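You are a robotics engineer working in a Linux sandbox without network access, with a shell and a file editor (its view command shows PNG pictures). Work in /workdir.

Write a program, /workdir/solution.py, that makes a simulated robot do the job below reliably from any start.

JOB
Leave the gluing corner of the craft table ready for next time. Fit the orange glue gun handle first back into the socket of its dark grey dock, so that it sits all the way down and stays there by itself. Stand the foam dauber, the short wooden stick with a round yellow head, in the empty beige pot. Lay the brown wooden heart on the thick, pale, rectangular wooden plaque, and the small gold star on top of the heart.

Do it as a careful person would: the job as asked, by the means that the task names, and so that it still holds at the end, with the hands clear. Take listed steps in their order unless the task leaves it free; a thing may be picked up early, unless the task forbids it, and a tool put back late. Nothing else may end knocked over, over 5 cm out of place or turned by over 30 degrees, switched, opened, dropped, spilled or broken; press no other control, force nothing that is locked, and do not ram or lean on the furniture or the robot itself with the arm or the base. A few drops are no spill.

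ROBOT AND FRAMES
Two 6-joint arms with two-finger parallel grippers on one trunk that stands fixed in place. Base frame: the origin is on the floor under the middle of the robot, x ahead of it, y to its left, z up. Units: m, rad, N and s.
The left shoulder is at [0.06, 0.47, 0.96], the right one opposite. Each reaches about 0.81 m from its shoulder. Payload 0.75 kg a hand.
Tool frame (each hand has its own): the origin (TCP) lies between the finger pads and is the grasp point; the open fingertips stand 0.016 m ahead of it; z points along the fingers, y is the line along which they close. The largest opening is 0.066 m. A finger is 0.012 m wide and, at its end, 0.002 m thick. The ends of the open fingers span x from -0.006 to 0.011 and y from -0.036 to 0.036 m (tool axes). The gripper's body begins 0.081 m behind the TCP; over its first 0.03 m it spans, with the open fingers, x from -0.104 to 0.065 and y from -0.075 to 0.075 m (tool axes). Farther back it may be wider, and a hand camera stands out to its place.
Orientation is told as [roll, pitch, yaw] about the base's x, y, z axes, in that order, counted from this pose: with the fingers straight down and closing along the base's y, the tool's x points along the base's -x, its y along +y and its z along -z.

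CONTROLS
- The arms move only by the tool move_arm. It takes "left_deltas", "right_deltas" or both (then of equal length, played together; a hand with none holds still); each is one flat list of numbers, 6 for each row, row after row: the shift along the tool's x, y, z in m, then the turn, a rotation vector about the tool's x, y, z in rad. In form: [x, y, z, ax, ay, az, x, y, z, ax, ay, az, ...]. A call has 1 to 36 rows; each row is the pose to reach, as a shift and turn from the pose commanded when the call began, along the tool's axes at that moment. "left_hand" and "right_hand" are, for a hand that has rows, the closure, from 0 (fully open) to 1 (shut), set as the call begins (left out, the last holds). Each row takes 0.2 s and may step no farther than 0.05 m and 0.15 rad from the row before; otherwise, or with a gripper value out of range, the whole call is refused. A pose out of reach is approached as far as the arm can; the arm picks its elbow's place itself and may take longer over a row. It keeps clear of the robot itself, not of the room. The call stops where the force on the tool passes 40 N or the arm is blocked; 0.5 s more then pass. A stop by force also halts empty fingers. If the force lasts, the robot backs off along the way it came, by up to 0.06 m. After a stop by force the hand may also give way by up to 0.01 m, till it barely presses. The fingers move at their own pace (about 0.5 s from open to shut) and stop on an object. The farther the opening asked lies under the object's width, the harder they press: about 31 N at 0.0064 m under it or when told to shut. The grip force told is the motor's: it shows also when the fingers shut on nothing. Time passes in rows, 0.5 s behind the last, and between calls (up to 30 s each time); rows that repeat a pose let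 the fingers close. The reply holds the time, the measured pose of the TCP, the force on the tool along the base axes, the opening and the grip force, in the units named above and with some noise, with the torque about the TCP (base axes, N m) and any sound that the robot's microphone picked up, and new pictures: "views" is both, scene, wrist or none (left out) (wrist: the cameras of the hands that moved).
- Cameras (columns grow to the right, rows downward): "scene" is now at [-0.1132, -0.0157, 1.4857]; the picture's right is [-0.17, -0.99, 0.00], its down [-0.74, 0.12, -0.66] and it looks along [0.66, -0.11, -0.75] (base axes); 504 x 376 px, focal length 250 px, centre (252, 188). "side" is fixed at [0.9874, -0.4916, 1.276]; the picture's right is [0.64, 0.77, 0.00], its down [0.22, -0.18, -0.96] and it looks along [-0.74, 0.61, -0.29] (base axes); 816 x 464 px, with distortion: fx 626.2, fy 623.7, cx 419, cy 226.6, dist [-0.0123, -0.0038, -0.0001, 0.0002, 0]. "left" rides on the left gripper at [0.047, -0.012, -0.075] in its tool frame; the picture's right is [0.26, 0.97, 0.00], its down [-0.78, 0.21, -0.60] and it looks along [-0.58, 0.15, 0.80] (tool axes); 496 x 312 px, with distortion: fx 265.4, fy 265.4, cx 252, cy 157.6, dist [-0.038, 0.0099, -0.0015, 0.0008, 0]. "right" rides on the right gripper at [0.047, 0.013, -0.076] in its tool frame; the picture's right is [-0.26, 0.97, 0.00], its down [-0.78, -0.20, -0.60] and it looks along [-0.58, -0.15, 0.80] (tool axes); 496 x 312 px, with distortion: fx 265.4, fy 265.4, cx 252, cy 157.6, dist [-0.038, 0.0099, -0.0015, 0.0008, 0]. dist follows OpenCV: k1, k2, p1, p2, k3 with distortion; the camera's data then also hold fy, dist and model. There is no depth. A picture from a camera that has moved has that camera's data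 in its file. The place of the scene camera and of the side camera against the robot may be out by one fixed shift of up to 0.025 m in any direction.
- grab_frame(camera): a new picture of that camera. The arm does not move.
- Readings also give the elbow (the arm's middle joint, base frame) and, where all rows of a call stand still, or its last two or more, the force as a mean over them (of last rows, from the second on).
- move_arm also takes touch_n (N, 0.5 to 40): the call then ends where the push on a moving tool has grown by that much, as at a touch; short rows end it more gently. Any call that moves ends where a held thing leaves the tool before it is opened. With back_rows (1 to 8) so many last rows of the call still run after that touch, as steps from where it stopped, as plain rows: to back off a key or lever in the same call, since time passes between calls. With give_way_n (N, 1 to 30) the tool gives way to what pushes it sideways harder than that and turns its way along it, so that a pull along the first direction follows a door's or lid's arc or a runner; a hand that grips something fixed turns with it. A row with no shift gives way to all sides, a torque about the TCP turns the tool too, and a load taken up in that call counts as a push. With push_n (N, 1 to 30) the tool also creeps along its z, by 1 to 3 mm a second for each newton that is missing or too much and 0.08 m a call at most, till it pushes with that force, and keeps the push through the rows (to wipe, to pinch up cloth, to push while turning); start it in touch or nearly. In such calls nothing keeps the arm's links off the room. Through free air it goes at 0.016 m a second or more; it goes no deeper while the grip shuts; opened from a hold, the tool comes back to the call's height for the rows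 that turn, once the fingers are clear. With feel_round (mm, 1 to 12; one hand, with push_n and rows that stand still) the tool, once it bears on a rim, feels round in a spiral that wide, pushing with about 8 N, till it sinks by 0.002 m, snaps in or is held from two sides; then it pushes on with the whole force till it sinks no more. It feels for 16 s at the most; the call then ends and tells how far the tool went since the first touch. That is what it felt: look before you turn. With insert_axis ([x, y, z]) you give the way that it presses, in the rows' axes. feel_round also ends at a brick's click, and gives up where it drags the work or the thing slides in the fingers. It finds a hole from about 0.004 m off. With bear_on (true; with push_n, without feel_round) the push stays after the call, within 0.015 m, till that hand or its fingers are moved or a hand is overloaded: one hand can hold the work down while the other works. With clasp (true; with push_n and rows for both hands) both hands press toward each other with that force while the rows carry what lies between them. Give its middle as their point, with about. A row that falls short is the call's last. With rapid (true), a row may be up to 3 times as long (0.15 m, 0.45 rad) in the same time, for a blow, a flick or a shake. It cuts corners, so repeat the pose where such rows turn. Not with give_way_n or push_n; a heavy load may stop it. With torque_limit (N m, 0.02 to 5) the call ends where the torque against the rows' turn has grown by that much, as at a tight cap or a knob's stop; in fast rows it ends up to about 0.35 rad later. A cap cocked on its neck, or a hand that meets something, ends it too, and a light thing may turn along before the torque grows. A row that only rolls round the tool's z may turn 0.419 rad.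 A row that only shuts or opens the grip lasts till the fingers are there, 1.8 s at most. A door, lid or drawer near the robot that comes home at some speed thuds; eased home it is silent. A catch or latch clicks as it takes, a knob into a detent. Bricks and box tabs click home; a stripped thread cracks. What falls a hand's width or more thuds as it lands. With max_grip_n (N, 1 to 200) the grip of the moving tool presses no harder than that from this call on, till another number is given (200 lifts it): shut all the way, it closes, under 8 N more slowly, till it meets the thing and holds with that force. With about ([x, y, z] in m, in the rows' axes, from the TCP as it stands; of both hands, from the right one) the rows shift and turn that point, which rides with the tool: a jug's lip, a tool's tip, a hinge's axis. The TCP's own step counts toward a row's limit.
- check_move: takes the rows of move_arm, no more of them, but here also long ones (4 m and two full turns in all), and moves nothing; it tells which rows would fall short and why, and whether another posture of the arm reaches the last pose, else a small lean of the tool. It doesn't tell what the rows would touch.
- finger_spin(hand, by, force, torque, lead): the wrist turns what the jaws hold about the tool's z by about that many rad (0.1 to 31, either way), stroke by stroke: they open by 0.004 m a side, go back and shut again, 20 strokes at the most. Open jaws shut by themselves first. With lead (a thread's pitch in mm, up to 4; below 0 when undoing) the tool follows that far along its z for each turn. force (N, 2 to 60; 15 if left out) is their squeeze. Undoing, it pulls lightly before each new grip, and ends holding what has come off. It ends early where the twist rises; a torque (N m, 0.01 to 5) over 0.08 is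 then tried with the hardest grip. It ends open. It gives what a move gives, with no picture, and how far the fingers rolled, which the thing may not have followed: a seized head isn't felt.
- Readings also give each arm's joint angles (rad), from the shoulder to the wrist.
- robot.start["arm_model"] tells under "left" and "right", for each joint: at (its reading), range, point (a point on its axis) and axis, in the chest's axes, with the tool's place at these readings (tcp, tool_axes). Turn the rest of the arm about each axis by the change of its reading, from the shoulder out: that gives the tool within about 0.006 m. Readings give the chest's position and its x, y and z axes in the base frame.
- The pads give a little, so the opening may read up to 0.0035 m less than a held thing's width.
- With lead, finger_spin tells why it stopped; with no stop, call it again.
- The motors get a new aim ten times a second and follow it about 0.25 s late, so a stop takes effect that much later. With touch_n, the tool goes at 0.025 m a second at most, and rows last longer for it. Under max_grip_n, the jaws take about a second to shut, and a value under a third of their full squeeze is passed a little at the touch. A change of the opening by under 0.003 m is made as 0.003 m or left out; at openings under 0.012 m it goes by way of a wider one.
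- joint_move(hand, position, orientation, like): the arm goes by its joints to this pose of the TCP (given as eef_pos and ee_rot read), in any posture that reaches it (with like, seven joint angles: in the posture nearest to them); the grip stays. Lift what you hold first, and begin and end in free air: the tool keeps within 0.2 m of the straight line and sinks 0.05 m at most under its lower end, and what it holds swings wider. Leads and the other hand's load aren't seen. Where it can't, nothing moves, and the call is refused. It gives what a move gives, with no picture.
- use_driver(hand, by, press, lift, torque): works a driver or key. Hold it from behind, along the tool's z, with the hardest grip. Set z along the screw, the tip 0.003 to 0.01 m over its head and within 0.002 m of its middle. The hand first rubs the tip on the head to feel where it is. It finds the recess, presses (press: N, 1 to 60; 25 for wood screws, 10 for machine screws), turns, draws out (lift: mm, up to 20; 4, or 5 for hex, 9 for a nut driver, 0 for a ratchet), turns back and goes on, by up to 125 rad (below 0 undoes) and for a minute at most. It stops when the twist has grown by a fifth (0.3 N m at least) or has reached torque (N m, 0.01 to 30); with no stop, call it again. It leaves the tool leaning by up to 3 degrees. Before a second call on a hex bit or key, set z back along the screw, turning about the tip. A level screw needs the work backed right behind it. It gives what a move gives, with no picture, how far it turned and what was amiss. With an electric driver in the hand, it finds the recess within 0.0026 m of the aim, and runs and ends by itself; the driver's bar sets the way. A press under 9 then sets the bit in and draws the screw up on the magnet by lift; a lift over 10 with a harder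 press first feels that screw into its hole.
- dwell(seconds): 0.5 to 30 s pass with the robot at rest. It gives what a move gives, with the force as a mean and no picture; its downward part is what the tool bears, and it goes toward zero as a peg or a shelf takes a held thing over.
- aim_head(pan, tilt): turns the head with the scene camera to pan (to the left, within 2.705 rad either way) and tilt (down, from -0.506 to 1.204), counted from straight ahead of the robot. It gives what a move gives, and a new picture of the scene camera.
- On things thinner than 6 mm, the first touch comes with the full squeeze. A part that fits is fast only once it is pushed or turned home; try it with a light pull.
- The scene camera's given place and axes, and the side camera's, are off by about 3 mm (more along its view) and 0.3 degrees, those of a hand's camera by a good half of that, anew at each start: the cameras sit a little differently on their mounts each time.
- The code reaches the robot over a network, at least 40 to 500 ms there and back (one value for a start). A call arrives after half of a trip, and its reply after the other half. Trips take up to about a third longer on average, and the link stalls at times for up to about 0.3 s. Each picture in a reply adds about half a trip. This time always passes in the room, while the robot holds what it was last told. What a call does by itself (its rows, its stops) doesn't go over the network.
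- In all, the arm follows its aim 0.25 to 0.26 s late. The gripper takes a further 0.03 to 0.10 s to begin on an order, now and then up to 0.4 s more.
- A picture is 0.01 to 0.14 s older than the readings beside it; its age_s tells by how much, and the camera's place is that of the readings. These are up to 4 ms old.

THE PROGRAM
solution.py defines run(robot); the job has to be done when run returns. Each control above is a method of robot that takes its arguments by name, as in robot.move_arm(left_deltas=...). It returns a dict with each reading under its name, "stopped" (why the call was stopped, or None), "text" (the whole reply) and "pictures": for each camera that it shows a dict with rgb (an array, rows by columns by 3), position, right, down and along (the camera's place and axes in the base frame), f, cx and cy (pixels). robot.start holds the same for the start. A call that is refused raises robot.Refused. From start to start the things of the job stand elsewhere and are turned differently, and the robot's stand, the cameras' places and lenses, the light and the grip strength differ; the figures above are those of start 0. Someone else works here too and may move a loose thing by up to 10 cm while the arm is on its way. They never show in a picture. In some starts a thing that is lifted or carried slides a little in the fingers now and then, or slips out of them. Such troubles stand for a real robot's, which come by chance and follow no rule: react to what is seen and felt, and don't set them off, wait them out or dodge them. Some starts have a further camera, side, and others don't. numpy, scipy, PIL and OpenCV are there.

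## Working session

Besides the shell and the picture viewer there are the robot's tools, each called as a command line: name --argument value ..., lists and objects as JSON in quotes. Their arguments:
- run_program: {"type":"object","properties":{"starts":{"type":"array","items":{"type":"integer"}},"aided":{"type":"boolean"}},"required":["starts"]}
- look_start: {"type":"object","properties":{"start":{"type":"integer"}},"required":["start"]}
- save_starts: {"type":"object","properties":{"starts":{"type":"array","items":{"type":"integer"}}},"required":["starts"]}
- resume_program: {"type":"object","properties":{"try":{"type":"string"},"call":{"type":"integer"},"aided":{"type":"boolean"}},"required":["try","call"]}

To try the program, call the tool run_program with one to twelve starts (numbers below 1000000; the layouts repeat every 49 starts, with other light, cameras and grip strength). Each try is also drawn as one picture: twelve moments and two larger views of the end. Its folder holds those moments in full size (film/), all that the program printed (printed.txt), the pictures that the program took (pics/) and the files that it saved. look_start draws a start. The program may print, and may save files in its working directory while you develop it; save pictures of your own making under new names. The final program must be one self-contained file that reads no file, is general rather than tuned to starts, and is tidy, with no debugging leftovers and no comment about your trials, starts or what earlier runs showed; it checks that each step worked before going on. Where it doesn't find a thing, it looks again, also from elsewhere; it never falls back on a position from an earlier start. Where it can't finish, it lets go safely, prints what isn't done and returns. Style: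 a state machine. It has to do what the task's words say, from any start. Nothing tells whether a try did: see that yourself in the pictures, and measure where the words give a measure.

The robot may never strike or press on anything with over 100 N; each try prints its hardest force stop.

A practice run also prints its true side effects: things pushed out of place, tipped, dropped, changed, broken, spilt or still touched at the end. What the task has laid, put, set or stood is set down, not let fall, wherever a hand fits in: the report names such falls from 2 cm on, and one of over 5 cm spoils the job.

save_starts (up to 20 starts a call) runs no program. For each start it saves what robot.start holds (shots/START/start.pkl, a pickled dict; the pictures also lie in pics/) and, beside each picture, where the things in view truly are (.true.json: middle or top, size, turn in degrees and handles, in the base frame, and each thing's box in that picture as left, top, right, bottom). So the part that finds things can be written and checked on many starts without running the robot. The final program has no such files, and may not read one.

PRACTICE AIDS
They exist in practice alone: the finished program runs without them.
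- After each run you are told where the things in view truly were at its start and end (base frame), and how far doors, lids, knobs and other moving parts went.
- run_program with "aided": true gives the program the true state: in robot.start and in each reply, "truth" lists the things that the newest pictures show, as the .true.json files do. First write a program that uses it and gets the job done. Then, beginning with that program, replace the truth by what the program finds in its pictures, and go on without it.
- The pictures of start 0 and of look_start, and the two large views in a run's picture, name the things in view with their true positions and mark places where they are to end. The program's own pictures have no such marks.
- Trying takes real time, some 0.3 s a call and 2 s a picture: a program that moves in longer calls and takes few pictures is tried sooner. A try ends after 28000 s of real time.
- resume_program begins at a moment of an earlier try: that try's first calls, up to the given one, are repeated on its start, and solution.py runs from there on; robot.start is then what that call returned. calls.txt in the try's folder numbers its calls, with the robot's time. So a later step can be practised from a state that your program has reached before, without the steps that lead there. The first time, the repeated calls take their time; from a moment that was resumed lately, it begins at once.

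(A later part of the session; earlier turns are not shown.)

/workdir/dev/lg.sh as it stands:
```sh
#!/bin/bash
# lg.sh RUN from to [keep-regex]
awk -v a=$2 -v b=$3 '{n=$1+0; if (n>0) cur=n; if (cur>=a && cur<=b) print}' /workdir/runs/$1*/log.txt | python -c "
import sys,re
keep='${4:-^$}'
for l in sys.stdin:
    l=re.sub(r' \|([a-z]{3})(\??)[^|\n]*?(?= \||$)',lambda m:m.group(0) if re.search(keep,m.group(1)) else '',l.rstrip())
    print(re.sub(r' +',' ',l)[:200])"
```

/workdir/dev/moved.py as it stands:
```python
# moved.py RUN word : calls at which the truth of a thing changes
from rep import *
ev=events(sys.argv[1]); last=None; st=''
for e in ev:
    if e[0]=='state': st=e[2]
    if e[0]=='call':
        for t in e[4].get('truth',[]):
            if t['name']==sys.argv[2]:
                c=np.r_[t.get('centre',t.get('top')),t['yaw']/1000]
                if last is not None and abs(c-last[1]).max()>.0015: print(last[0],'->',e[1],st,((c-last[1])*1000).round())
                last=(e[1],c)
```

run_program --starts '[70,72,73,74,77,80]' --aided true

```text
start 70: the program crashed; ended at 1596 s after 272 calls; force stops 0; side effects: glue gun on the floor; picture: runs/027_start70/film.png
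truly, at the start (base frame, m): glue gun middle [0.57, -0.053, 0.928], turned -180.0 degrees; glue dock top [0.62, 0.1, 0.876], turned -90.0 degrees; foam dauber middle [0.328, 0.077, 0.91], turned -43.0 degrees; stir stick pot middle [0.371, 0.161, 0.9], turned 49.0 degrees; wooden heart middle [0.35, -0.01, 0.865], turned -157.0 degrees; pine plaque middle [0.363, -0.136, 0.867], turned -150.0 degrees; star charm middle [0.463, -0.17, 0.862], turned 80.0 degrees; gold foil seal middle [0.36, 0.27, 0.874], turned -180.0 degrees; gold foil seal middle [0.42, 0.27, 0.874], turned -180.0 degrees; foil seal rack middle [0.42, 0.27, 0.867], turned -180.0 degrees; gold foil seal middle [0.48, 0.27, 0.874], turned -180.0 degrees; glue gun dock power switch middle [0.56, 0.141, 0.879], slid to 0.0 (shut 0.0, open 0.012); glue gun trigger middle [0.57, -0.027, 0.938], turned to -0.0 degrees (shut 0.0, open 15.0); glue gun dock middle [0.58, 0.1, 0.881], turned -90.0 degrees; seal embosser lever middle [0.39, 0.515, 0.993], turned to -0.0 degrees (shut 0.0, open 55.0); seal embosser middle [0.39, 0.47, 0.888], turned 0.0 degrees
truly, at the end (base frame, m): glue gun middle [0.664, -0.162, 0.018], turned 157.0 degrees; glue dock top [0.62, 0.1, 0.876], turned -90.0 degrees; foam dauber middle [0.328, 0.077, 0.91], turned -43.0 degrees; stir stick pot middle [0.371, 0.161, 0.9], turned 49.0 degrees; wooden heart middle [0.35, -0.01, 0.865], turned -157.0 degrees; pine plaque middle [0.363, -0.136, 0.867], turned -150.0 degrees; star charm middle [0.463, -0.17, 0.862], turned 80.0 degrees; seal embosser lever middle [0.39, 0.515, 0.993], turned to -0.0 degrees (shut 0.0, open 55.0); seal embosser middle [0.39, 0.47, 0.888], turned 0.0 degrees; gold foil seal middle [0.36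, 0.27, 0.874], turned -180.0 degrees; gold foil seal middle [0.42, 0.27, 0.874], turned -180.0 degrees; foil seal rack middle [0.42, 0.27, 0.867], turned -180.0 degrees; gold foil seal middle [0.48, 0.27, 0.874], turned -180.0 degrees
truly, parts that move: glue gun dock power switch slides from 0 (shut) to 12 (open) mm: 0 at the start, 0 to 0 on the way, 0 at the end; glue gun trigger turns from 0 (shut) to 15 (open) degrees: -0 at the start, -0 to -0 on the way, -0 at the end; seal embosser lever turns from 0 (shut) to 55 (open) degrees: -0 at the start, -0 to -0 on the way, -0 at the end; roller embosser crank turns from 0 (shut) to 360 (open) degrees: 0 at the start, 0 to 0 on the way, 0 at the end; roller embosser roller turns from 0 (shut) to 360 (open) degrees: -0 at the start, -0 to -0 on the way, -0 at the end
CARRY: the gun has slipped out
calls 273 real 3016s
too many calls

start 72: the program ran to its end; ended at 529 s after 174 calls; force stops 0; side effects: none; picture: runs/027_start72/film.png
truly, at the start (base frame, m): glue gun middle [0.57, -0.054, 0.928], turned 180.0 degrees; glue dock top [0.62, 0.1, 0.876], turned -90.0 degrees; foam dauber middle [0.431, 0.14, 0.91], turned 155.0 degrees; stir stick pot middle [0.338, 0.166, 0.9], turned 10.0 degrees; wooden heart middle [0.407, 0.006, 0.865], turned 71.0 degrees; pine plaque middle [0.41, -0.122, 0.867], turned -70.0 degrees; star charm middle [0.508, -0.102, 0.862], turned -131.0 degrees; gold foil seal middle [0.36, 0.27, 0.874], turned 180.0 degrees; gold foil seal middle [0.42, 0.27, 0.874], turned 180.0 degrees; foil seal rack middle [0.42, 0.27, 0.867], turned 180.0 degrees; gold foil seal middle [0.48, 0.27, 0.874], turned 180.0 degrees; glue gun trigger middle [0.57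, -0.028, 0.938], turned to -0.0 degrees (shut 0.0, open 15.0); glue gun dock power switch middle [0.56, 0.141, 0.879], slid to 0.0 (shut 0.0, open 0.012); glue gun dock middle [0.58, 0.1, 0.881], turned -90.0 degrees; seal embosser lever middle [0.39, 0.515, 0.993], turned to -0.0 degrees (shut 0.0, open 55.0)
truly, at the end (base frame, m): glue gun middle [0.614, 0.099, 0.944], turned -90.0 degrees; glue dock top [0.62, 0.1, 0.876], turned -90.0 degrees; foam dauber middle [0.431, 0.14, 0.91], turned 155.0 degrees; stir stick pot middle [0.338, 0.166, 0.9], turned 10.0 degrees; wooden heart middle [0.407, 0.006, 0.865], turned 71.0 degrees; pine plaque middle [0.41, -0.122, 0.867], turned -70.0 degrees; star charm middle [0.481, -0.133, 0.862], turned -164.0 degrees; seal embosser lever middle [0.39, 0.515, 0.993], turned to -0.0 degrees (shut 0.0, open 55.0); seal embosser middle [0.39, 0.47, 0.888], turned 0.0 degrees; gold foil seal middle [0.36, 0.27, 0.874], turned 180.0 degrees; gold foil seal middle [0.42, 0.27, 0.874], turned 180.0 degrees; foil seal rack middle [0.42, 0.27, 0.867], turned 180.0 degrees; gold foil seal middle [0.48, 0.27, 0.874], turned 180.0 degrees
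truly, parts that move: glue gun trigger turns from 0 (shut) to 15 (open) degrees: -0 at the start, -0 to -0 on the way, -0 at the end; glue gun dock power switch slides from 0 (shut) to 12 (open) mm: 0 at the start, 0 to 0 on the way, 0 at the end; seal embosser lever turns from 0 (shut) to 55 (open) degrees: -0 at the start, -0 to -0 on the way, -0 at the end; roller embosser crank turns from 0 (shut) to 360 (open) degrees: 0 at the start, 0 to 0 on the way, 0 at the end
CARRY: the gun has slipped out
RELEASE: there is no free way for the right arm
Not done: the foam dauber in the pot; the heart on the plaque; the star on the heart.
calls 174 real 945s

start 73: the program ran to its end; ended at 279 s after 95 calls; force stops 0; side effects: none; picture: runs/027_start73/film.png
truly, at the start (base frame, m): glue gun middle [0.57, -0.053, 0.928], turned -180.0 degrees; glue dock top [0.62, 0.1, 0.876], turned -90.0 degrees; foam dauber middle [0.359, 0.116, 0.91], turned -5.0 degrees; stir stick pot middle [0.4, 0.18, 0.9], turned 180.0 degrees; wooden heart middle [0.326, 0.002, 0.865], turned 93.0 degrees; pine plaque middle [0.373, -0.137, 0.867], turned -122.0 degrees; star charm middle [0.507, -0.06, 0.862], turned -62.0 degrees; gold foil seal middle [0.36, 0.27, 0.874], turned -180.0 degrees; gold foil seal middle [0.42, 0.27, 0.874], turned -180.0 degrees; foil seal rack middle [0.42, 0.27, 0.867], turned -180.0 degrees; gold foil seal middle [0.48, 0.27, 0.874], turned -180.0 degrees; glue gun trigger middle [0.57, -0.027, 0.938], turned to -0.0 degrees (shut 0.0, open 15.0); glue gun dock power switch middle [0.56, 0.141, 0.879], slid to 0.0 (shut 0.0, open 0.012); glue gun dock middle [0.58, 0.1, 0.881], turned -90.0 degrees; seal embosser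 lever middle [0.39, 0.515, 0.993], turned to -0.0 degrees (shut 0.0, open 55.0)
truly, at the end (base frame, m): glue gun middle [0.612, 0.101, 0.944], turned -90.0 degrees; glue dock top [0.62, 0.1, 0.876], turned -90.0 degrees; foam dauber middle [0.359, 0.116, 0.91], turned -5.0 degrees; stir stick pot middle [0.4, 0.18, 0.9], turned 180.0 degrees; wooden heart middle [0.326, 0.002, 0.865], turned 93.0 degrees; pine plaque middle [0.373, -0.137, 0.867], turned -122.0 degrees; star charm middle [0.507, -0.06, 0.862], turned -61.0 degrees; seal embosser lever middle [0.39, 0.515, 0.993], turned to -0.0 degrees (shut 0.0, open 55.0); seal embosser middle [0.39, 0.47, 0.888], turned 0.0 degrees; gold foil seal middle [0.36, 0.27, 0.874], turned -180.0 degrees; gold foil seal middle [0.42, 0.27, 0.874], turned -180.0 degrees; foil seal rack middle [0.42, 0.27, 0.867], turned -180.0 degrees; gold foil seal middle [0.48, 0.27, 0.874], turned -180.0 degrees
truly, parts that move: glue gun trigger turns from 0 (shut) to 15 (open) degrees: -0 at the start, -0 to -0 on the way, -0 at the end; glue gun dock power switch slides from 0 (shut) to 12 (open) mm: 0 at the start, 0 to 0 on the way, 0 at the end; seal embosser lever turns from 0 (shut) to 55 (open) degrees: -0 at the start, -0 to -0 on the way, -0 at the end; roller embosser crank turns from 0 (shut) to 360 (open) degrees: 0 at the start, 0 to 0 on the way, 0 at the end
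CARRY: the gun has slipped out
Not done: the foam dauber in the pot; the heart on the plaque; the star on the heart.
calls 95 real 509s

start 74: the program ran to its end; ended at 305 s after 99 calls; force stops 0; side effects: none; picture: runs/027_start74/film.png
truly, at the start (base frame, m): glue gun middle [0.57, -0.003, 0.928], turned -180.0 degrees; glue dock top [0.62, 0.15, 0.876], turned -90.0 degrees; foam dauber middle [0.412, 0.15, 0.91], turned 132.0 degrees; stir stick pot middle [0.348, 0.235, 0.9], turned 115.0 degrees; wooden heart middle [0.38, 0.055, 0.865], turned -180.0 degrees; pine plaque middle [0.348, -0.048, 0.867], turned 165.0 degrees; star charm middle [0.475, -0.071, 0.862], turned 39.0 degrees; gold foil seal middle [0.36, 0.32, 0.874], turned -180.0 degrees; gold foil seal middle [0.42, 0.32, 0.874], turned -180.0 degrees; foil seal rack middle [0.42, 0.32, 0.867], turned -180.0 degrees; gold foil seal middle [0.48, 0.32, 0.874], turned -180.0 degrees; glue gun trigger middle [0.57, 0.023, 0.938], turned to -0.0 degrees (shut 0.0, open 15.0); glue gun dock power switch middle [0.56, 0.191, 0.879], slid to 0.0 (shut 0.0, open 0.012); glue gun dock middle [0.58, 0.15, 0.881], turned -90.0 degrees; seal embosser lever middle [0.39, 0.565, 0.993], turned to -0.0 degrees (shut 0.0, open 55.0); seal embosser middle [0.39, 0.52, 0.888], turned 0.0 degrees
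truly, at the end (base frame, m): glue gun middle [0.616, 0.15, 0.944], turned -89.0 degrees; glue dock top [0.62, 0.15, 0.876], turned -90.0 degrees; foam dauber middle [0.412, 0.15, 0.91], turned 132.0 degrees; stir stick pot middle [0.348, 0.235, 0.9], turned 115.0 degrees; wooden heart middle [0.38, 0.055, 0.865], turned -180.0 degrees; pine plaque middle [0.348, -0.048, 0.867], turned 165.0 degrees; star charm middle [0.475, -0.071, 0.862], turned 39.0 degrees; seal embosser lever middle [0.39, 0.565, 0.993], turned to -0.0 degrees (shut 0.0, open 55.0); seal embosser middle [0.39, 0.52, 0.888], turned 0.0 degrees; gold foil seal middle [0.36, 0.32, 0.874], turned -180.0 degrees; gold foil seal middle [0.42, 0.32, 0.874], turned -180.0 degrees; foil seal rack middle [0.42, 0.32, 0.867], turned -180.0 degrees; gold foil seal middle [0.48, 0.32, 0.874], turned -180.0 degrees
truly, parts that move: glue gun trigger turns from 0 (shut) to 15 (open) degrees: -0 at the start, -0 to -0 on the way, -0 at the end; glue gun dock power switch slides from 0 (shut) to 12 (open) mm: 0 at the start, 0 to 0 on the way, 0 at the end; seal embosser lever turns from 0 (shut) to 55 (open) degrees: -0 at the start, -0 to -0 on the way, -0 at the end; roller embosser crank turns from 0 (shut) to 360 (open) degrees: 0 at the start, 0 to 0 on the way, 0 at the end
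CARRY: the gun has slipped out
Not done: the foam dauber in the pot; the heart on the plaque; the star on the heart.
calls 99 real 546s

start 77: the program ran to its end; ended at 295 s after 108 calls; force stops 0; side effects: none; picture: runs/027_start77/film.png
truly, at the start (base frame, m): glue gun middle [0.57, -0.103, 0.928], turned -180.0 degrees; glue dock top [0.62, 0.05, 0.876], turned -90.0 degrees; foam dauber middle [0.4, 0.06, 0.91], turned 3.0 degrees; stir stick pot middle [0.433, 0.13, 0.9], turned -98.0 degrees; wooden heart middle [0.366, -0.046, 0.865], turned 66.0 degrees; pine plaque middle [0.384, -0.2, 0.867], turned 119.0 degrees; star charm middle [0.495, -0.186, 0.862], turned -14.0 degrees; gold foil seal middle [0.36, 0.22, 0.874], turned -180.0 degrees; gold foil seal middle [0.42, 0.22, 0.874], turned -180.0 degrees; foil seal rack middle [0.42, 0.22, 0.867], turned -180.0 degrees; gold foil seal middle [0.48, 0.22, 0.874], turned -180.0 degrees; glue gun dock power switch middle [0.56, 0.091, 0.879], slid to 0.0 (shut 0.0, open 0.012); glue gun trigger middle [0.57, -0.077, 0.938], turned to -0.0 degrees (shut 0.0, open 15.0); glue gun dock middle [0.58, 0.05, 0.881], turned -90.0 degrees; seal embosser lever middle [0.39, 0.465, 0.993], turned to -0.0 degrees (shut 0.0, open 55.0); greeting card middle [0.637, 0.185, 0.874], turned -180.0 degrees
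truly, at the end (base frame, m): glue gun middle [0.616, 0.051, 0.944], turned -90.0 degrees; glue dock top [0.62, 0.05, 0.876], turned -90.0 degrees; foam dauber middle [0.4, 0.06, 0.91], turned 3.0 degrees; stir stick pot middle [0.433, 0.13, 0.9], turned -98.0 degrees; wooden heart middle [0.366, -0.046, 0.865], turned 66.0 degrees; pine plaque middle [0.384, -0.2, 0.867], turned 119.0 degrees; star charm middle [0.495, -0.186, 0.862], turned -14.0 degrees; seal embosser lever middle [0.39, 0.465, 0.993], turned to -0.0 degrees (shut 0.0, open 55.0); seal embosser middle [0.39, 0.42, 0.888], turned 0.0 degrees; gold foil seal middle [0.36, 0.22, 0.874], turned -180.0 degrees; gold foil seal middle [0.42, 0.22, 0.874], turned -180.0 degrees; foil seal rack middle [0.42, 0.22, 0.867], turned -180.0 degrees; gold foil seal middle [0.48, 0.22, 0.874], turned -180.0 degrees
truly, parts that move: glue gun dock power switch slides from 0 (shut) to 12 (open) mm: 0 at the start, 0 to 0 on the way, 0 at the end; glue gun trigger turns from 0 (shut) to 15 (open) degrees: -0 at the start, -0 to -0 on the way, -0 at the end; seal embosser lever turns from 0 (shut) to 55 (open) degrees: -0 at the start, -0 to -0 on the way, -0 at the end; roller embosser crank turns from 0 (shut) to 360 (open) degrees: 0 at the start, 0 to 0 on the way, 0 at the end
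CARRY: the gun has slipped out
Not done: the foam dauber in the pot; the heart on the plaque; the star on the heart.
calls 108 real 498s

start 80: the program ran to its end; ended at 278 s after 95 calls; force stops 0; side effects: none; picture: runs/027_start80/film.png
truly, at the start (base frame, m): glue gun middle [0.57, -0.054, 0.928], turned 180.0 degrees; glue dock top [0.62, 0.1, 0.876], turned -90.0 degrees; foam dauber middle [0.393, 0.079, 0.91], turned 111.0 degrees; stir stick pot middle [0.372, 0.176, 0.9], turned 132.0 degrees; wooden heart middle [0.407, 0.001, 0.865], turned 166.0 degrees; pine plaque middle [0.4, -0.131, 0.867], turned -37.0 degrees; star charm middle [0.503, -0.134, 0.862], turned 40.0 degrees; gold foil seal middle [0.36, 0.27, 0.874], turned 180.0 degrees; gold foil seal middle [0.42, 0.27, 0.874], turned 180.0 degrees; foil seal rack middle [0.42, 0.27, 0.867], turned 180.0 degrees; gold foil seal middle [0.48, 0.27, 0.874], turned 180.0 degrees; glue gun trigger middle [0.57, -0.028, 0.938], turned to -0.0 degrees (shut 0.0, open 15.0); glue gun dock power switch middle [0.56, 0.141, 0.879], slid to 0.0 (shut 0.0, open 0.012); glue gun dock middle [0.58, 0.1, 0.881], turned -90.0 degrees; seal embosser lever middle [0.39, 0.515, 0.993], turned to -0.0 degrees (shut 0.0, open 55.0); seal embosser middle [0.39, 0.47, 0.888], turned 0.0 degrees
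truly, at the end (base frame, m): glue gun middle [0.614, 0.099, 0.944], turned -90.0 degrees; glue dock top [0.62, 0.1, 0.876], turned -90.0 degrees; foam dauber middle [0.393, 0.079, 0.91], turned 111.0 degrees; stir stick pot middle [0.372, 0.176, 0.9], turned 132.0 degrees; wooden heart middle [0.407, 0.001, 0.865], turned 166.0 degrees; pine plaque middle [0.4, -0.131, 0.867], turned -37.0 degrees; star charm middle [0.503, -0.134, 0.862], turned 40.0 degrees; seal embosser lever middle [0.39, 0.515, 0.993], turned to -0.0 degrees (shut 0.0, open 55.0); seal embosser middle [0.39, 0.47, 0.888], turned 0.0 degrees; gold foil seal middle [0.36, 0.27, 0.874], turned 180.0 degrees; gold foil seal middle [0.42, 0.27, 0.874], turned 180.0 degrees; foil seal rack middle [0.42, 0.27, 0.867], turned 180.0 degrees; gold foil seal middle [0.48, 0.27, 0.874], turned 180.0 degrees
truly, parts that move: glue gun trigger turns from 0 (shut) to 15 (open) degrees: -0 at the start, -0 to -0 on the way, -0 at the end; glue gun dock power switch slides from 0 (shut) to 12 (open) mm: 0 at the start, 0 to 0 on the way, 0 at the end; seal embosser lever turns from 0 (shut) to 55 (open) degrees: -0 at the start, -0 to -0 on the way, -0 at the end; roller embosser crank turns from 0 (shut) to 360 (open) degrees: 0 at the start, 0 to 0 on the way, 0 at the end
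CARRY: the gun has slipped out
Not done: the foam dauber in the pot; the heart on the plaque; the star on the heart.
calls 95 real 465s
```

```bash
cd /workdir/dev; for s in 70 72 73 74 77 80; do echo "== $s"; grep -E "^[A-Z_]+ \(|PRINT|leg |hand over|push |DROP" ../runs/027_start$s/log.txt | awk '{ if ($0 ~ /^[A-Z_]+ \(/) printf "%s ", $1; else printf "\n   %s\n", substr($0,1,170) }' | grep -v "^$"; echo; done
```

```text
== 70
SURVEY PLAN SEARCH PLAN 
     leg gun right  relay to [465. -30. 860.] z-axis [0. 0. 1.] tilt 54 at [ -9.6   1.5 121.9] roll -24 q [0.49, 0.66, 1.12, 0.88, 0.8, -1.73]
REACH GRIP CARRY 
     DROP
   PRINT CARRY: the gun has slipped out
RECOVER PLAN SEARCH PLAN SEARCH PLAN SEARCH PLAN 
     leg gun right  relay to [515.  20. 860.] z-axis [0. 0. 1.] tilt 73 at [ 47.4   2.4 119.4] roll 26 q [0.22, 0.8, 1.06, 1.47, 0.51, 1.03]
REACH PLAN SEARCH PLAN SEARCH PLAN SEARCH 

== 72
SURVEY PLAN 
     leg gun right  relay to [465. -55. 860.] z-axis [0. 0. 1.] tilt 46 at [ -9.    1.4 121.8] roll -24 q [0.54, 0.64, 1.07, 0.57, 0.8, -1.45]
REACH GRIP CARRY 
     DROP
   PRINT CARRY: the gun has slipped out
RECOVER PLAN SEARCH PLAN 
     leg gun right DRAG relay to [539.2 -60.6 875. ] z-axis [ 0.8 -0.7  0. ] tilt 38 at [-0.7  6.6 14.2] roll -1 q [0.74, 0.82, 1.03, -0.26, 0.68, 0.38]
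REACH GRIP DRAG RELEASE PLAN 
     leg gun right  relay to [515.  -5. 860.] z-axis [0. 0. 1.] tilt 30 at [-33.6   0.2 118.6] roll -5 q [0.41, 0.83, 0.96, 0.39, 0.95, 2.49]
REACH GRIP CARRY LOWER RELEASE 
   PRINT RELEASE: there is no free way for the right arm
RECOVER PLAN SEARCH PLAN 
     leg gun left  relay to [515. 195. 860.] z-axis [0. 0. 1.] tilt 66 at [ 17.4   0.5 121. ] roll 7 q [-0.73, 0.84, 1.07, -1.31, 0.54, 1.66]
REACH GRIP CARRY LOWER RELEASE PLAN SEARCH PLAN 
     leg gun left   tilt 45 at [ 19.   -1.4 121.8] roll -23 q [-0.3, 0.3, 1.63, -0.86, 0.93, 0.86]
REACH GRIP CARRY LOWER RELEASE PLAN INSPECT FINISH SET_ASIDE 
   PRINT Not done: the foam dauber in the pot; the heart on the plaque; the star on the heart.

== 73
SURVEY PLAN 
     leg gun right  relay to [440. -55. 860.] z-axis [0. 0. 1.] tilt 46 at [  1.    1.4 121.8] roll -24 q [0.57, 0.64, 1.07, 0.54, 0.79, -1.41]
REACH GRIP CARRY 
     DROP
   PRINT CARRY: the gun has slipped out
RECOVER PLAN SEARCH PLAN 
     leg gun right   tilt 37 at [-0.   6.6 13.9] roll 9 q [0.7, 0.77, 1.09, -0.17, 0.66, 0.53]
REACH GRIP CARRY 
     hand over at [[512.8 855.   77.4]
HAND_OVER CARRY LOWER RELEASE PLAN INSPECT FINISH SET_ASIDE 
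   PRINT Not done: the foam dauber in the pot; the heart on the plaque; the star on the heart.

== 74
SURVEY PLAN SEARCH PLAN 
     leg gun right  relay to [440.  -5. 860.] z-axis [0. 0. 1.] tilt 63 at [-20.2   1.5 121.9] roll -24 q [0.52, 0.74, 1.07, 1.13, 0.78, -1.9]
REACH GRIP CARRY 
     DROP
   PRINT CARRY: the gun has slipped out
RECOVER PLAN SEARCH PLAN 
     leg gun right   tilt 34 at [-0.   6.7 14.6] roll 7 q [0.86, 0.75, 1.13, -0.18, 0.7, 0.56]
REACH GRIP CARRY 
     hand over at [[409.4 715.9 565.5]
HAND_OVER CARRY LOWER RELEASE PLAN INSPECT FINISH SET_ASIDE 
   PRINT Not done: the foam dauber in the pot; the heart on the plaque; the star on the heart.

== 77
SURVEY PLAN SEARCH PLAN 
     leg gun right  relay to [ 440. -105.  860.] z-axis [0. 0. 1.] tilt 46 at [ 21.    1.4 121.8] roll -24 q [0.52, 0.58, 1.18, 0.61, 0.78, -1.51]
REACH GRIP CARRY 
     DROP
   PRINT CARRY: the gun has slipped out
RECOVER PLAN SEARCH PLAN 
     leg gun left  relay to [440.  45. 860.] z-axis [0. 0. 1.] tilt 69 at [-16.5   0.2 119.4] roll -8 q [-0.64, 0.73, 1.19, -1.41, 0.76, -1.3]
REACH GRIP CARRY LOWER RELEASE PLAN 
     leg gun left   tilt 54 at [ 19.6  -1.5 121.9] roll -24 q [-0.54, 0.53, 1.35, -1.01, 1.15, 1.12]
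REACH GRIP CARRY LOWER RELEASE PLAN INSPECT FINISH SET_ASIDE 
   PRINT Not done: the foam dauber in the pot; the heart on the plaque; the star on the heart.

== 80
SURVEY PLAN 
     leg gun right  relay to [465. -55. 860.] z-axis [0. 0. 1.] tilt 46 at [ -9.    1.4 121.8] roll -24 q [0.55, 0.64, 1.08, 0.57, 0.8, -1.44]
REACH GRIP CARRY 
     DROP
   PRINT CARRY: the gun has slipped out
RECOVER PLAN SEARCH PLAN 
     leg gun right   tilt 27 at [-0.   6.7 15.3] roll 9 q [0.73, 0.73, 1.1, 0.05, 0.84, 0.26]
REACH GRIP CARRY 
     hand over at [[864.9 493.9  89.3]
HAND_OVER CARRY LOWER RELEASE PLAN INSPECT FINISH SET_ASIDE 
   PRINT Not done: the foam dauber in the pot; the heart on the plaque; the star on the heart.
```

```bash
cd /workdir/dev; ./lg.sh 027_start73 30 75 gun; echo; ./lg.sh 027_start70 20 34 gun; grep -n -A14 "leg gun right  relay to .515" ../runs/027_start70/log.txt | cut -c1-220; grep -E "^(SEARCH|PLAN|REACH)" ../runs/027_start70/log.txt | tr '\n' ' '
```

```text
 30 t96 r to [ 506.1 -106.9 1074.2] err [ 0.9 1.2 -4. ] 0.6deg F [-16 -10 -5] w 65.5
 31 SEE right 14.4s |GUN 96 62 92 d5.8,2.1
PLAN (185s) gun
 leg gun right tilt 37 at [-0. 6.6 13.9] roll 9 q [0.7, 0.77, 1.09, -0.17, 0.66, 0.53]
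REACH (192s) gun
 32 t112 r to [ 535.7 -96.4 1025.6] err [-1.1 -0.8 -3.4] 0.9deg F [-12 -9 -2] w 65.5
 33 SEE right 6.8s |GUN 74 57 97 d0.3,0.1
 34 t122 r to [558.8 -76.9 947.6] err [ 1.6 -1.4 -1.4] 0.6deg F [-17 -16 -1] w 65.5
 35 SEE right 7.4s |GUN 61 58 90 d0.5,0.4
 36 t131 r to [567. -67.8 914. ] err [ 1.1 -0.8 -0.2] 0.2deg F [-16 -16 1] w 65.5
 37 SEE right 8.0s |GUN 72 70 89 d0.4,0.3
 38 t139 r to [570.9 -62.8 896.9] err [ 0.1 -0.5 0.7] 0.1deg F [-14 -14 1] w 65.5
 39 t141 r to [573.1 -60.6 887.9] err [-0.1 -0.3 0.2] 0.1deg F [-17 -15 2] w 65.5
GRIP (261s) gun
 40 fingers right -> 51.7 force 33.1 ([0.629, -0.035, 0.882], -90.0, 88)
 41 t146 r to [571.3 -59. 921.2] err [-3. 0.2 -9.8] 1.2deg F [ -1 0 -12] w 51.7
CARRY (270s) gun
 42 t151 l to [ 534. 85.1 1004.9] err [-1.6 0.2 -0.2] 0.7deg F [-16 16 -4] w 65.9
 43 SEE left 0.1s |GUN 83 78 93 d2.5,2.2
 44 SEE right 0.2s |GUN 55 87 85 d1.1,1.1
 44 HOLD 0.61 -> 0.78 d0.1,0.4 2.3s ERR [-2.4 -1.1 -0.1] yaw -89 tilt [54.5 17.5] 90
 45 t156 r to [571. -58.8 929.6] err [-1.4 0.3 -1.4] 0.2deg F [ 0 0 -13] w 51.7
 46 t160 l to [ 302.1 474. 1195.5] err [-2.5 4.1 -0.2] 1.1deg F [13 0 11] w 65.9
 47 t167 r to [394.6 21.8 984.3] err [ 4.9 -1.3 -4.3] 1.5deg F [2 2 3] w 51.7
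 hand over at [[512.8 855. 77.4]
 [380.2 13.4 979.5]] grasp [[ 0. 978.1 207.9]
 [-766. 133.6 -628.7]
 [ 13.5 0.2 117.6]] relay False
HAND_OVER (311s) gun
 48 t173 l to [ 467.8 249.8 1083.9] err [ 1.8 1.1 -2. ] 0.6deg F [-7 3 -1] w 65.9
 49 SEE left 0.2s |GUN 76 91 65 d0.6,1.3
 50 SEE right 0.1s |GUN 54 93 89 d0.2,0.1
 50 HOLD 0.79 -> 0.79 d0.0,0.0 0.0s ERR [-0.8 -0.1 1. ] yaw -81 tilt [28.4 49.6] 86
 51 t177 l to [ 379.5 197.4 1116.3] err [-2.1 1.4 1.2] 0.3deg F [16 -5 6] w 65.9
 52 SEE left 0.1s |GUN? 9 39 59 d0.4,0.0
 53 t181 l to [ 408.8 149.5 1045.7] err [-1.4 -1.6 -1.8] 0.4deg F [-12 8 -2] w 65.9
 54 SEE left 0.2s |GUN 28 91 59 d0.5,0.2
 55 t184 l to [ 422.5 130.5 1017.7] err [ 0.1 -0.8 0. ] 0.2deg F [-12 9 0] w 65.9
 56 SEE left 0.1s |GUN 31 83 99 d0.3,0.1
 57 t188 l to [ 429.2 120.8 1002.7] err [ 0.4 -0.7 0.6] 0.2deg F [-11 9 1] w 65.9
 58 t189 l to [431.6 116.7 995.4] err [ 0. -0.2 0.7] 0.3deg F [-12 8 0] w 65.9
 59 fingers left -> 36.5 force 33.0 ([0.418, 0.071, 0.985], -33.0, 86)
 60 fingers right -> 65.7 force 0.0 ([0.418, 0.071, 0.983], -33.0, 86)
 61 t196 r to [ 410.4 -4.7 1007. ] err [-1.4 1.5 13.1] 1.2deg F [-3 0 -8] w 65.7
 62 t199 r to [ 458.1 -78.6 1037.7] err [-0.9 -0.3 3.6] 0.6deg F [-20 -8 -2] w 65.7
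CARRY (371s) gun
 63 t202 r to [ 385.3 -51.9 1081.3] err [-1.4 2. 3. ] 0.8deg F [11 7 0] w 65.7
 64 SEE right 0.1s |GUN 58 90 85 d1.3,1.5
 65 SEE left 0.1s |GUN 17 88 83 d0.3,0.3
 65 HOLD 0.82 -> 0.82 d0.0,0.0 0.0s ERR [-0.5 0.8 -0.3] yaw -83 tilt [29.5 49. ] 86
 66 t206 l to [430.4 116.6 991.7] err [-1.9 1.1 -6.3] 1.1deg F [ -2 1 -11] w 36.5
 67 t210 r to [ 296.2 -467.3 1203.2] err [-8.4 2.6 7.5] 1.2deg F [12 1 12] w 65.7
 69 t216 l to [ 599.1 97.1 1036.9] err [-0.4 -3.6 -2.9] 0.7deg F [-13 12 -4] w 36.5
LOWER (403s) gun
 70 t221 r to [ 460.4 -54.4 1019.4] err [ 0.3 0.3 -4.1] 0.7deg F [3 3 7] w 65.7
 71 SEE right 0.1s |DOC 84 86 97 d0.1,0.1 |GUN 71 87 99 d2.7,0.7
 72 SEE left 0.1s |DOC? 0 0 0 d0.0,0.0 |GUN 24 95 90 d0.0,0.0
 72 HOLD 0.88 -> 0.88 d0.0,0.0 0.0s ERR [-0.7 -0. 1. ] yaw 0 tilt [-0.7 0.7] 1
 73 t226 l to [ 599.8 102.9 1029.8] err [ 0.7 2.2 -7.2] 1.0deg F [ 23 -22 1] w 36.5
 74 t228 l to [ 598. 99.2 1036.6] err [-1.2 -1.5 -0.2] 0.3deg F [ 1 0 -10] w 36.5

 20 SEE right 0.1s |GUN 31 70 79 d0.4,0.1
 21 t61 r to [570.7 -73.8 990. ] err [ 0.6 -0.3 0.4] 0.4deg F [-19 -12 -2] w 65.9
 22 t63 r to [573.9 -69.5 982.4] err [ 0.5 -0. 0.2] 0.2deg F [-20 -12 -1] w 65.9
GRIP (107s) gun
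 23 fingers right -> 37.4 force 32.5 ([0.573, -0.052, 0.929], -179.0, 1)
 24 t67 r to [ 573.3 -66.6 1007.6] err [ -1.6 0.9 -14.5] 1.4deg F [ -1 0 -12] w 37.4
CARRY (114s) gun
 DROP
 truth ([0.664, -0.162, 0.018], 157.0, 89)
 28 t72 r to [ 505.7 -45. 1035.3] err [39.6 -5.9 12.7] 9.8deg F [18 11 1] w 0.0
PRINT CARRY: the gun has slipped out
RECOVER (121s) gun
 29 fingers right -> 65.9 force 0.1 ([0.664, -0.162, 0.018], 157.0, 89)
 30 t78 r to [ 477.1 -95.9 1126.8] err [-4. 1.4 9.8] 0.8deg F [ 6 4 -3] w 65.9
PLAN (129s) gun
SEARCH (129s) gun
 31 t83 r to [ 298.2 -466.2 1202.9] err [-6.4 3.6 7. ] 2.0deg F [10 2 7] w 65.9
 32 SEE scene 21.4s |DOC 99 85 96 d0.2,0.0 |GUN 99 52 50 new [ 731.1 -192.3 870.3] |HEA 99 93 99 d0.2,0.0 |POT 99 80 99 d0.4,0.0 |DAU 99 91 83 d0.2,0.1 |PLA 99 72 98 d0.3,0.0 |STA 99 68 99 d0.2,0.0
 33 t104 r to [ 609.9 -214.7 1118.5] err [ 1.4 -0.4 0.4] 0.1deg F [-16 -6 -4] w 65.9
 34 SEE right 10.3s |GUN? 99 19 1 d0.0,0.0
155:  leg gun right  relay to [515.  20. 860.] z-axis [0. 0. 1.] tilt 73 at [ 47.4   2.4 119.4] roll 26 q [0.22, 0.8, 1.06, 1.47, 0.51, 1.03]
156-REACH (1575s) gun
157-  148 t847 l to [ 301.3  472.8 1196.5] err [-3.3  2.9  0.7] 0.7deg F [12 -1 11] w 65.9
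158-  150 t853 r to [ 635.1 -264.  1088.2] err [ 1.8 -2.2  2.5] 0.4deg F [ 0 -1  4] w 65.9
159-  151 SEE right 2.9s |doc 43 71 99 d0.0,0.0 |GUN? 94 12 0 d0.1,0.0
160-  152 t858 r to [ 633.4 -261.5 1084.5] err [-0.   0.3 -1.1] 0.5deg F [5 1 6] w 65.9
161-PLAN (1614s) gun
162-SEARCH (1614s) gun
163-  153 t860 r to [ 622.8 -284.7 1085.9] err [-0.2  0.9  0.9] 0.5deg F [-12   0  -2] w 65.9
164-  154 SEE right 3.6s |GUN? 99 18 0 d0.0,0.0
165-  155 t868 r to [ 620.6 -158.3 1081.6] err [-1.4  0.4 -4.1] 0.5deg F [-20 -15  -8] w 65.9
166-  156 SEE right 3.6s |GUN? 99 16 7 d0.0,0.0
167-  157 t878 r to [ 298.6 -467.5 1205.5] err [-6.   2.4  9.6] 1.9deg F [11  2 11] w 65.9
168-  158 SEE scene 16.1s |DOC 99 84 96 d0.1,0.0 |GUN 99 56 54 new [ 736.9 -186.2  866.8] |HEA 99 93 99 d0.1,0.0 |POT 99 80 99 d0.1,0.0 |DAU 99 90 77 d0.1,0.0 |PLA 99 74 98 d0.1,0.0 |STA 99 69 99 d0.2,0.0
169-  159 t899 r to [ 612.7 -210.6 1118.2] err [1.  0.4 3.4] 0.6deg F [-18  -6  -5] w 65.9
PLAN (63s)  SEARCH (63s)  PLAN (79s)  REACH (82s) gun PLAN (129s) gun SEARCH (129s) gun PLAN (842s) gun SEARCH (842s) gun PLAN (1363s) gun SEARCH (1363s) gun PLAN (1573s) gun REACH (1575s) gun PLAN (1614s) gun SEARCH (1614s) gun PLAN (2157s) gun SEARCH (2157s) gun PLAN (2656s) gun SEARCH (2656s) gun 
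```

View /workdir/runs/027_start73/film.png

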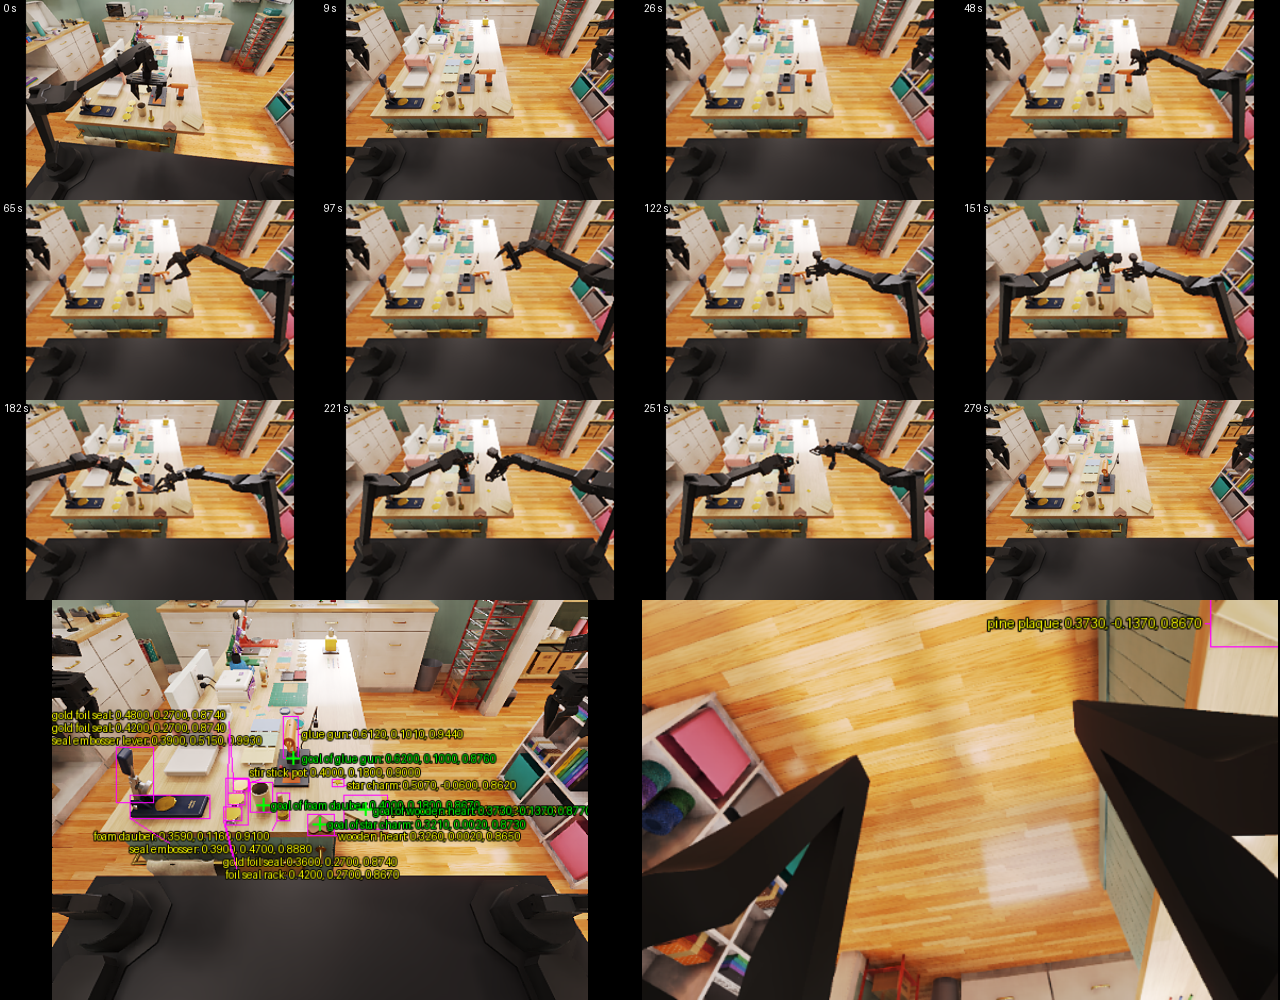

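```bash
cd /workdir/dev; export PYTHONPATH=.:$PYTHONPATH; ./lg.sh 027_start72 24 112 "gun|sta" | cut -c1-165; python moved.py 027_start72 'star charm'
```

```text
 24 t64 r to [ 462.6 -63.5 1031.1] err [-3.8 -0.2 7.4] 1.0deg F [11 7 -1] w 0.0
PRINT CARRY: the gun has slipped out
RECOVER (108s) gun
 25 fingers right -> 65.8 force 0.0 ([0.623, -0.043, 0.878], 169.0, 89)
 26 t70 r to [ 439. -113.4 1126.3] err [-3.4 -0.3 10.7] 1.4deg F [-1 0 -7] w 65.8
PLAN (116s) gun
SEARCH (116s) gun
 27 t76 r to [ 300.4 -466.4 1201.7] err [-4.3 3.6 5.9] 1.6deg F [12 1 10] w 65.8
 28 SEE scene 23.0s |DOC 94 86 92 d0.1,0.0 |GUN 99 86 95 new [560.6 -40.5 875. ] |HEA 99 95 99 d0.1,0.0 |POT 99 64 99 d0.1,0.0 |DAU 99 87 91 d0.1,0.0 |PLA 99 80 99 d
 29 t98 r to [ 520. -132.6 1066.1] err [ 3. 1.4 -7.4] 1.0deg F [-16 -9 -4] w 65.8
 30 SEE right 13.0s |GUN 99 65 97 d1.4,0.2 |sta 99 79 94 d0.9,0.4
PLAN (185s) gun
 leg gun right DRAG relay to [539.2 -60.6 875. ] z-axis [ 0.8 -0.7 0. ] tilt 38 at [-0.7 6.6 14.2] roll -1 q [0.74, 0.82, 1.03, -0.26, 0.68, 0.38]
REACH (202s) gun
 31 t123 r to [ 527. -66.1 1019.9] err [-2.1 -1.4 -4.2] 0.8deg F [-15 -15 -4] w 65.8
 32 SEE right 13.7s |GUN 70 72 91 d2.0,0.3
 33 t135 r to [556.9 -53. 944.4] err [ 1.2 -1.3 0.9] 0.3deg F [-15 -14 0] w 65.8
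 34 SEE right 0.1s |GUN 79 80 91 d0.6,0.1
 35 t138 r to [568.8 -45.5 909. ] err [2.2 0.6 0.3] 0.4deg F [-20 -17 -2] w 65.8
 36 SEE right 5.0s |GUN 76 70 87 d0.2,0.1
 37 t146 r to [572.6 -43.3 892.4] err [0.8 0.1 1.6] 0.4deg F [-4 -3 4] w 66.0
 38 t148 r to [574. -43. 880.7] err [-0.4 -0.8 -1.5] 0.2deg F [-16 -17 0] w 65.8
GRIP (276s) gun
 39 fingers right -> 59.0 force 33.0 ([0.629, -0.035, 0.878], 165.0, 88)
DRAG (279s) gun
 41 t158 r to [549.3 -69. 880.7] err [-0.4 1.4 0.2] 0.4deg F [-3 -4 3] w 59.0
RELEASE (293s) gun
 42 fingers right -> 66.0 force 0.2 ([0.597, -0.091, 0.878], 144.0, 89)
 43 t163 r to [536.9 -71.3 913.8] err [-0.8 -2.3 0.3] 0.6deg F [13 13 -5] w 66.0
 44 t166 r to [ 506. -65.5 1005.3] err [-1.8 0.6 1.7] 0.4deg F [ 0 0 -9] w 66.0
 45 SEE right 7.4s |GUN 77 65 82 d3.6,4.1
PLAN (314s) gun
 leg gun right relay to [515. -5. 860.] z-axis [0. 0. 1.] tilt 30 at [-33.6 0.2 118.6] roll -5 q [0.41, 0.83, 0.96, 0.39, 0.95, 2.49]
REACH (315s) gun
 47 t183 r to [ 604. -198.1 1022.8] err [ 1.2 -0.7 -1.4] 0.8deg F [-16 -5 -4] w 66.0
 48 SEE right 6.4s |GUN 69 64 98 d0.7,0.1
 49 t192 r to [ 612.7 -175.4 944.1] err [ 1.7 -0.4 2.2] 0.8deg F [5 1 7] w 66.0
 50 SEE right 0.2s |GUN 68 71 94 d0.2,0.1
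 51 t196 r to [ 614.4 -166.5 906.3] err [ 0. -1.1 0.1] 0.3deg F [5 1 6] w 66.0
 52 SEE right 0.1s |GUN 57 82 71 d0.1,0.1
 53 t199 r to [ 616. -161.3 887.6] err [-0.2 -0.9 -0.5] 0.3deg F [-13 -7 3] w 66.0
 54 t201 r to [ 616.9 -157.9 878.7] err [-0.2 0.2 -0.7] 0.2deg F [-22 -12 2] w 66.0
GRIP (367s) gun
 55 fingers right -> 36.5 force 32.7 ([0.599, -0.089, 0.878], 144.0, 89)
 56 t206 r to [ 616.4 -157.3 911.6] err [-1.4 -0.1 -6.4] 0.6deg F [ 0 -1 -12] w 36.5
CARRY (376s) gun
 57 t211 l to [512.8 -1.9 998.5] err [-1.8 -1.6 -3.1] 0.7deg F [-18 14 -2] w 66.0
 58 SEE left 0.1s |GUN 77 71 92 d4.0,2.3 |sta 92 67 99 d0.5,0.1
 59 SEE right 0.1s |GUN 36 84 98 d0.6,0.5
 59 HOLD 0.68 -> 0.80 d0.8,1.8 1.5s ERR [-0.2 -0.5 -0.4] yaw 35 tilt [ 46.6 -33.3] 89
 60 t216 r to [ 615.6 -155.5 920.3] err [-0.8 0.4 -1.1] 0.1deg F [ 5 2 -10] w 36.5
 61 t221 l to [ 300.6 475.4 1198.7] err [-4.1 5.4 2.9] 1.4deg F [10 -1 7] w 66.0
 63 t228 r to [ 547.1 -27.1 1014.2] err [ 1.8 -0.4 -3.7] 1.1deg F [-1 -1 2] w 36.5
LOWER (420s) gun
 65 t235 l to [ 382. -41.7 1019.2] err [ 0.3 -2.4 2.7] 0.8deg F [-9 18 -4] w 66.0
 66 SEE left 0.2s |GUN 79 80 98 d2.0,2.0 |sta 99 82 99 d0.1,0.0
 67 SEE right 0.1s |GUN 39 78 94 d0.2,0.2
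 67 HOLD 0.79 -> 0.79 d0.0,0.0 0.0s ERR [0.6 0.5 0.9] yaw -1 tilt [0. 1.6] 1
 68 t240 r to [546.6 -26.6 995.2] err [ 1.3 -0.2 1.5] 0.2deg F [-16 -7 1] w 36.5
 69 SEE left 0.1s |GUN 82 73 99 d0.3,0.3 |sta 99 81 99 d0.2,0.1
 70 SEE right 0.1s |GUN 37 76 99 d0.1,0.1
 70 HOLD 0.75 -> 0.75 d0.0,0.0 0.0s ERR [0. 0.8 0.3] yaw -1 tilt [-0.1 -0.2] 0
 71 t244 r to [546.7 -26.9 986.3] err [ 1. -0.4 0.5] 0.2deg F [-1 -3 2] w 36.5
 72 SEE left 0.1s |GUN 82 74 97 d0.5,0.2 |sta 99 78 99 d0.1,0.1
 73 SEE right 0.1s |GUN 37 80 99 d0.1,0.1
 73 HOLD 0.73 -> 0.73 d0.0,0.0 0.0s ERR [0.6 1. 0.2] yaw -1 tilt [-0.2 -0.1] 0
 74 t248 r to [545.7 -26.9 978.5] err [ 0. -0.1 -2.1] 0.3deg F [7 2 1] w 36.5
 75 t250 r to [545.7 -27.1 977.4] err [ 0.1 -0.3 1.8] 0.2deg F [-5 -3 2] w 36.5
RELEASE (462s) gun
 76 fingers right -> 66.0 force 0.0 ([0.504, 0.001, 0.928], -124.0, 0)
 77 t254 r to [541. -60.8 992.5] err [ 0. 0.4 10.1] 1.0deg F [20 11 -8] w 66.0
 78 t257 r to [ 530.3 -153.9 995.1] err [0.4 1.4 5.3] 0.9deg F [18 7 -7] w 66.0
 79 SEE left 1.7s |GUN? 99 19 0 d0.0,0.0 |sta? 99 28 0 d0.0,0.0
 80 SEE right 2.2s |GUN 68 54 98 d107.4,52.2 |sta? 16 53 59 d0.0,0.0
 81 t268 l to [ 299. 472.5 1198. ] err [-5.7 2.4 2.1] 1.2deg F [11 0 10] w 66.0
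PRINT RELEASE: there is no free way for the right arm
RECOVER (501s) gun
 82 fingers right -> 66.0 force 0.0 ([0.519, -0.105, 0.93], -171.0, 5)
 83 t275 r to [ 519.6 -255.1 1008.8] err [ 0.8 -1. 5.4] 0.3deg F [18 3 -6] w 66.0
PLAN (512s) gun
SEARCH (512s) gun
 84 t278 r to [ 456.3 -213. 1106.6] err [-5. 1.2 -2.1] 0.6deg F [ 1 0 -8] w 66.0
 85 SEE right 2.2s |GUN? 99 30 0 d0.3,0.0 |sta? 53 34 64 d0.2,0.0
 86 t285 r to [ 401.5 -71.2 1106.7] err [ 0.4 1. -2.6] 0.6deg F [7 7 1] w 66.0
 87 SEE right 1.3s |GUN? 99 26 10 d0.3,0.0 |sta? 59 29 10 d0.2,0.0
 88 t291 r to [ 298.5 -467.8 1202.7] err [-6.2 2.3 6.9] 1.3deg F [12 0 9] w 66.0
 89 SEE scene 2.1s |DOC 94 86 91 d0.2,0.0 |GUN 99 51 75 new [ 511.8 -101.2 860. ] |HEA 99 95 99 d0.1,0.0 |POT 99 62 99 d0.2,0.0 |DAU 99 87 91 d0.1,0.1 |PLA 99 88 98 
 90 t298 r to [ 417.2 -184.9 1103.6] err [ 1.3 1.1 -5.9] 0.8deg F [-16 -10 -9] w 66.0
 91 SEE right 1.9s |GUN? 99 16 48 d0.0,0.0
 92 t306 r to [ 394.1 -36.3 1103.3] err [-0.2 -1.4 -5.7] 1.0deg F [ -4 -11 -4] w 66.0
 93 SEE right 1.2s |GUN? 99 32 77 d0.0,0.0
 94 t313 r to [ 568.4 -209.4 1116.8] err [ 1.5 -1.5 8.8] 1.3deg F [-21 -2 -7] w 66.0
 95 SEE right 2.1s |GUN? 99 22 27 d0.2,0.0
 96 t318 r to [ 579.7 -215.7 1068.3] err [-1.2 -1. 5.6] 0.7deg F [24 6 7] w 66.0
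 97 SEE right 2.3s |sta? 99 14 56 d0.1,0.0
 98 t324 r to [ 557.4 -221.2 1063.2] err [0.1 1. 0.3] 0.4deg F [22 6 5] w 66.0
 99 SEE right 13.2s |GUN 95 71 99 new [ 517.5 -180.9 879.7] |sta? 37 17 81 d0.1,0.0
 100 t339 r to [ 538.2 -192.3 1100. ] err [-0.3 0.1 0.9] 0.2deg F [20 5 6] w 66.0
 101 SEE right 6.1s |GUN 99 68 99 d0.1,0.1 |sta? 30 35 56 d0.0,0.0
PLAN (636s) gun
 leg gun left relay to [515. 195. 860.] z-axis [0. 0. 1.] tilt 66 at [ 17.4 0.5 121. ] roll 7 q [-0.73, 0.84, 1.07, -1.31, 0.54, 1.66]
REACH (638s) gun
 103 t355 r to [ 300.2 -466.7 1200. ] err [-4.5 3.4 4.2] 1.3deg F [11 2 9] w 66.0
 104 t360 l to [ 478.8 5.3 1058.2] err [-2.1 0.6 -1.5] 0.4deg F [-14 12 -2] w 66.0
 105 SEE left 0.1s |GUN? 13 28 59 d0.0,0.0
 106 t364 l to [499.4 -40.8 990.2] err [ 0.4 -2.1 1.3] 0.2deg F [-13 13 2] w 66.0
 107 SEE left 0.1s |GUN 43 84 89 d0.1,0.1
 108 t367 l to [507.5 -55.4 958. ] err [ 0.4 2.2 -0.1] 0.2deg F [-14 13 3] w 66.0
 109 SEE left 0.1s |GUN 53 91 81 d0.1,0.1
 110 t371 l to [510.4 -68.6 940.9] err [-0.8 -1.4 -1.3] 0.4deg F [-14 13 4] w 66.0
 111 t372 l to [513. -71.7 934.1] err [-0.1 0.1 -0.6] 0.5deg F [-15 14 4] w 66.0
GRIP (684s) gun
 112 fingers left -> 36.5 force 32.8 ([0.513, -0.12, 0.915], -178.0, 55)
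77 -> 78 RELEASE [-16. -34.   0. -23.]
80 -> 81 RELEASE [-1.  0.  0. -2.]
82 -> 83 RECOVER [-10.   3.   0.  -7.]
```

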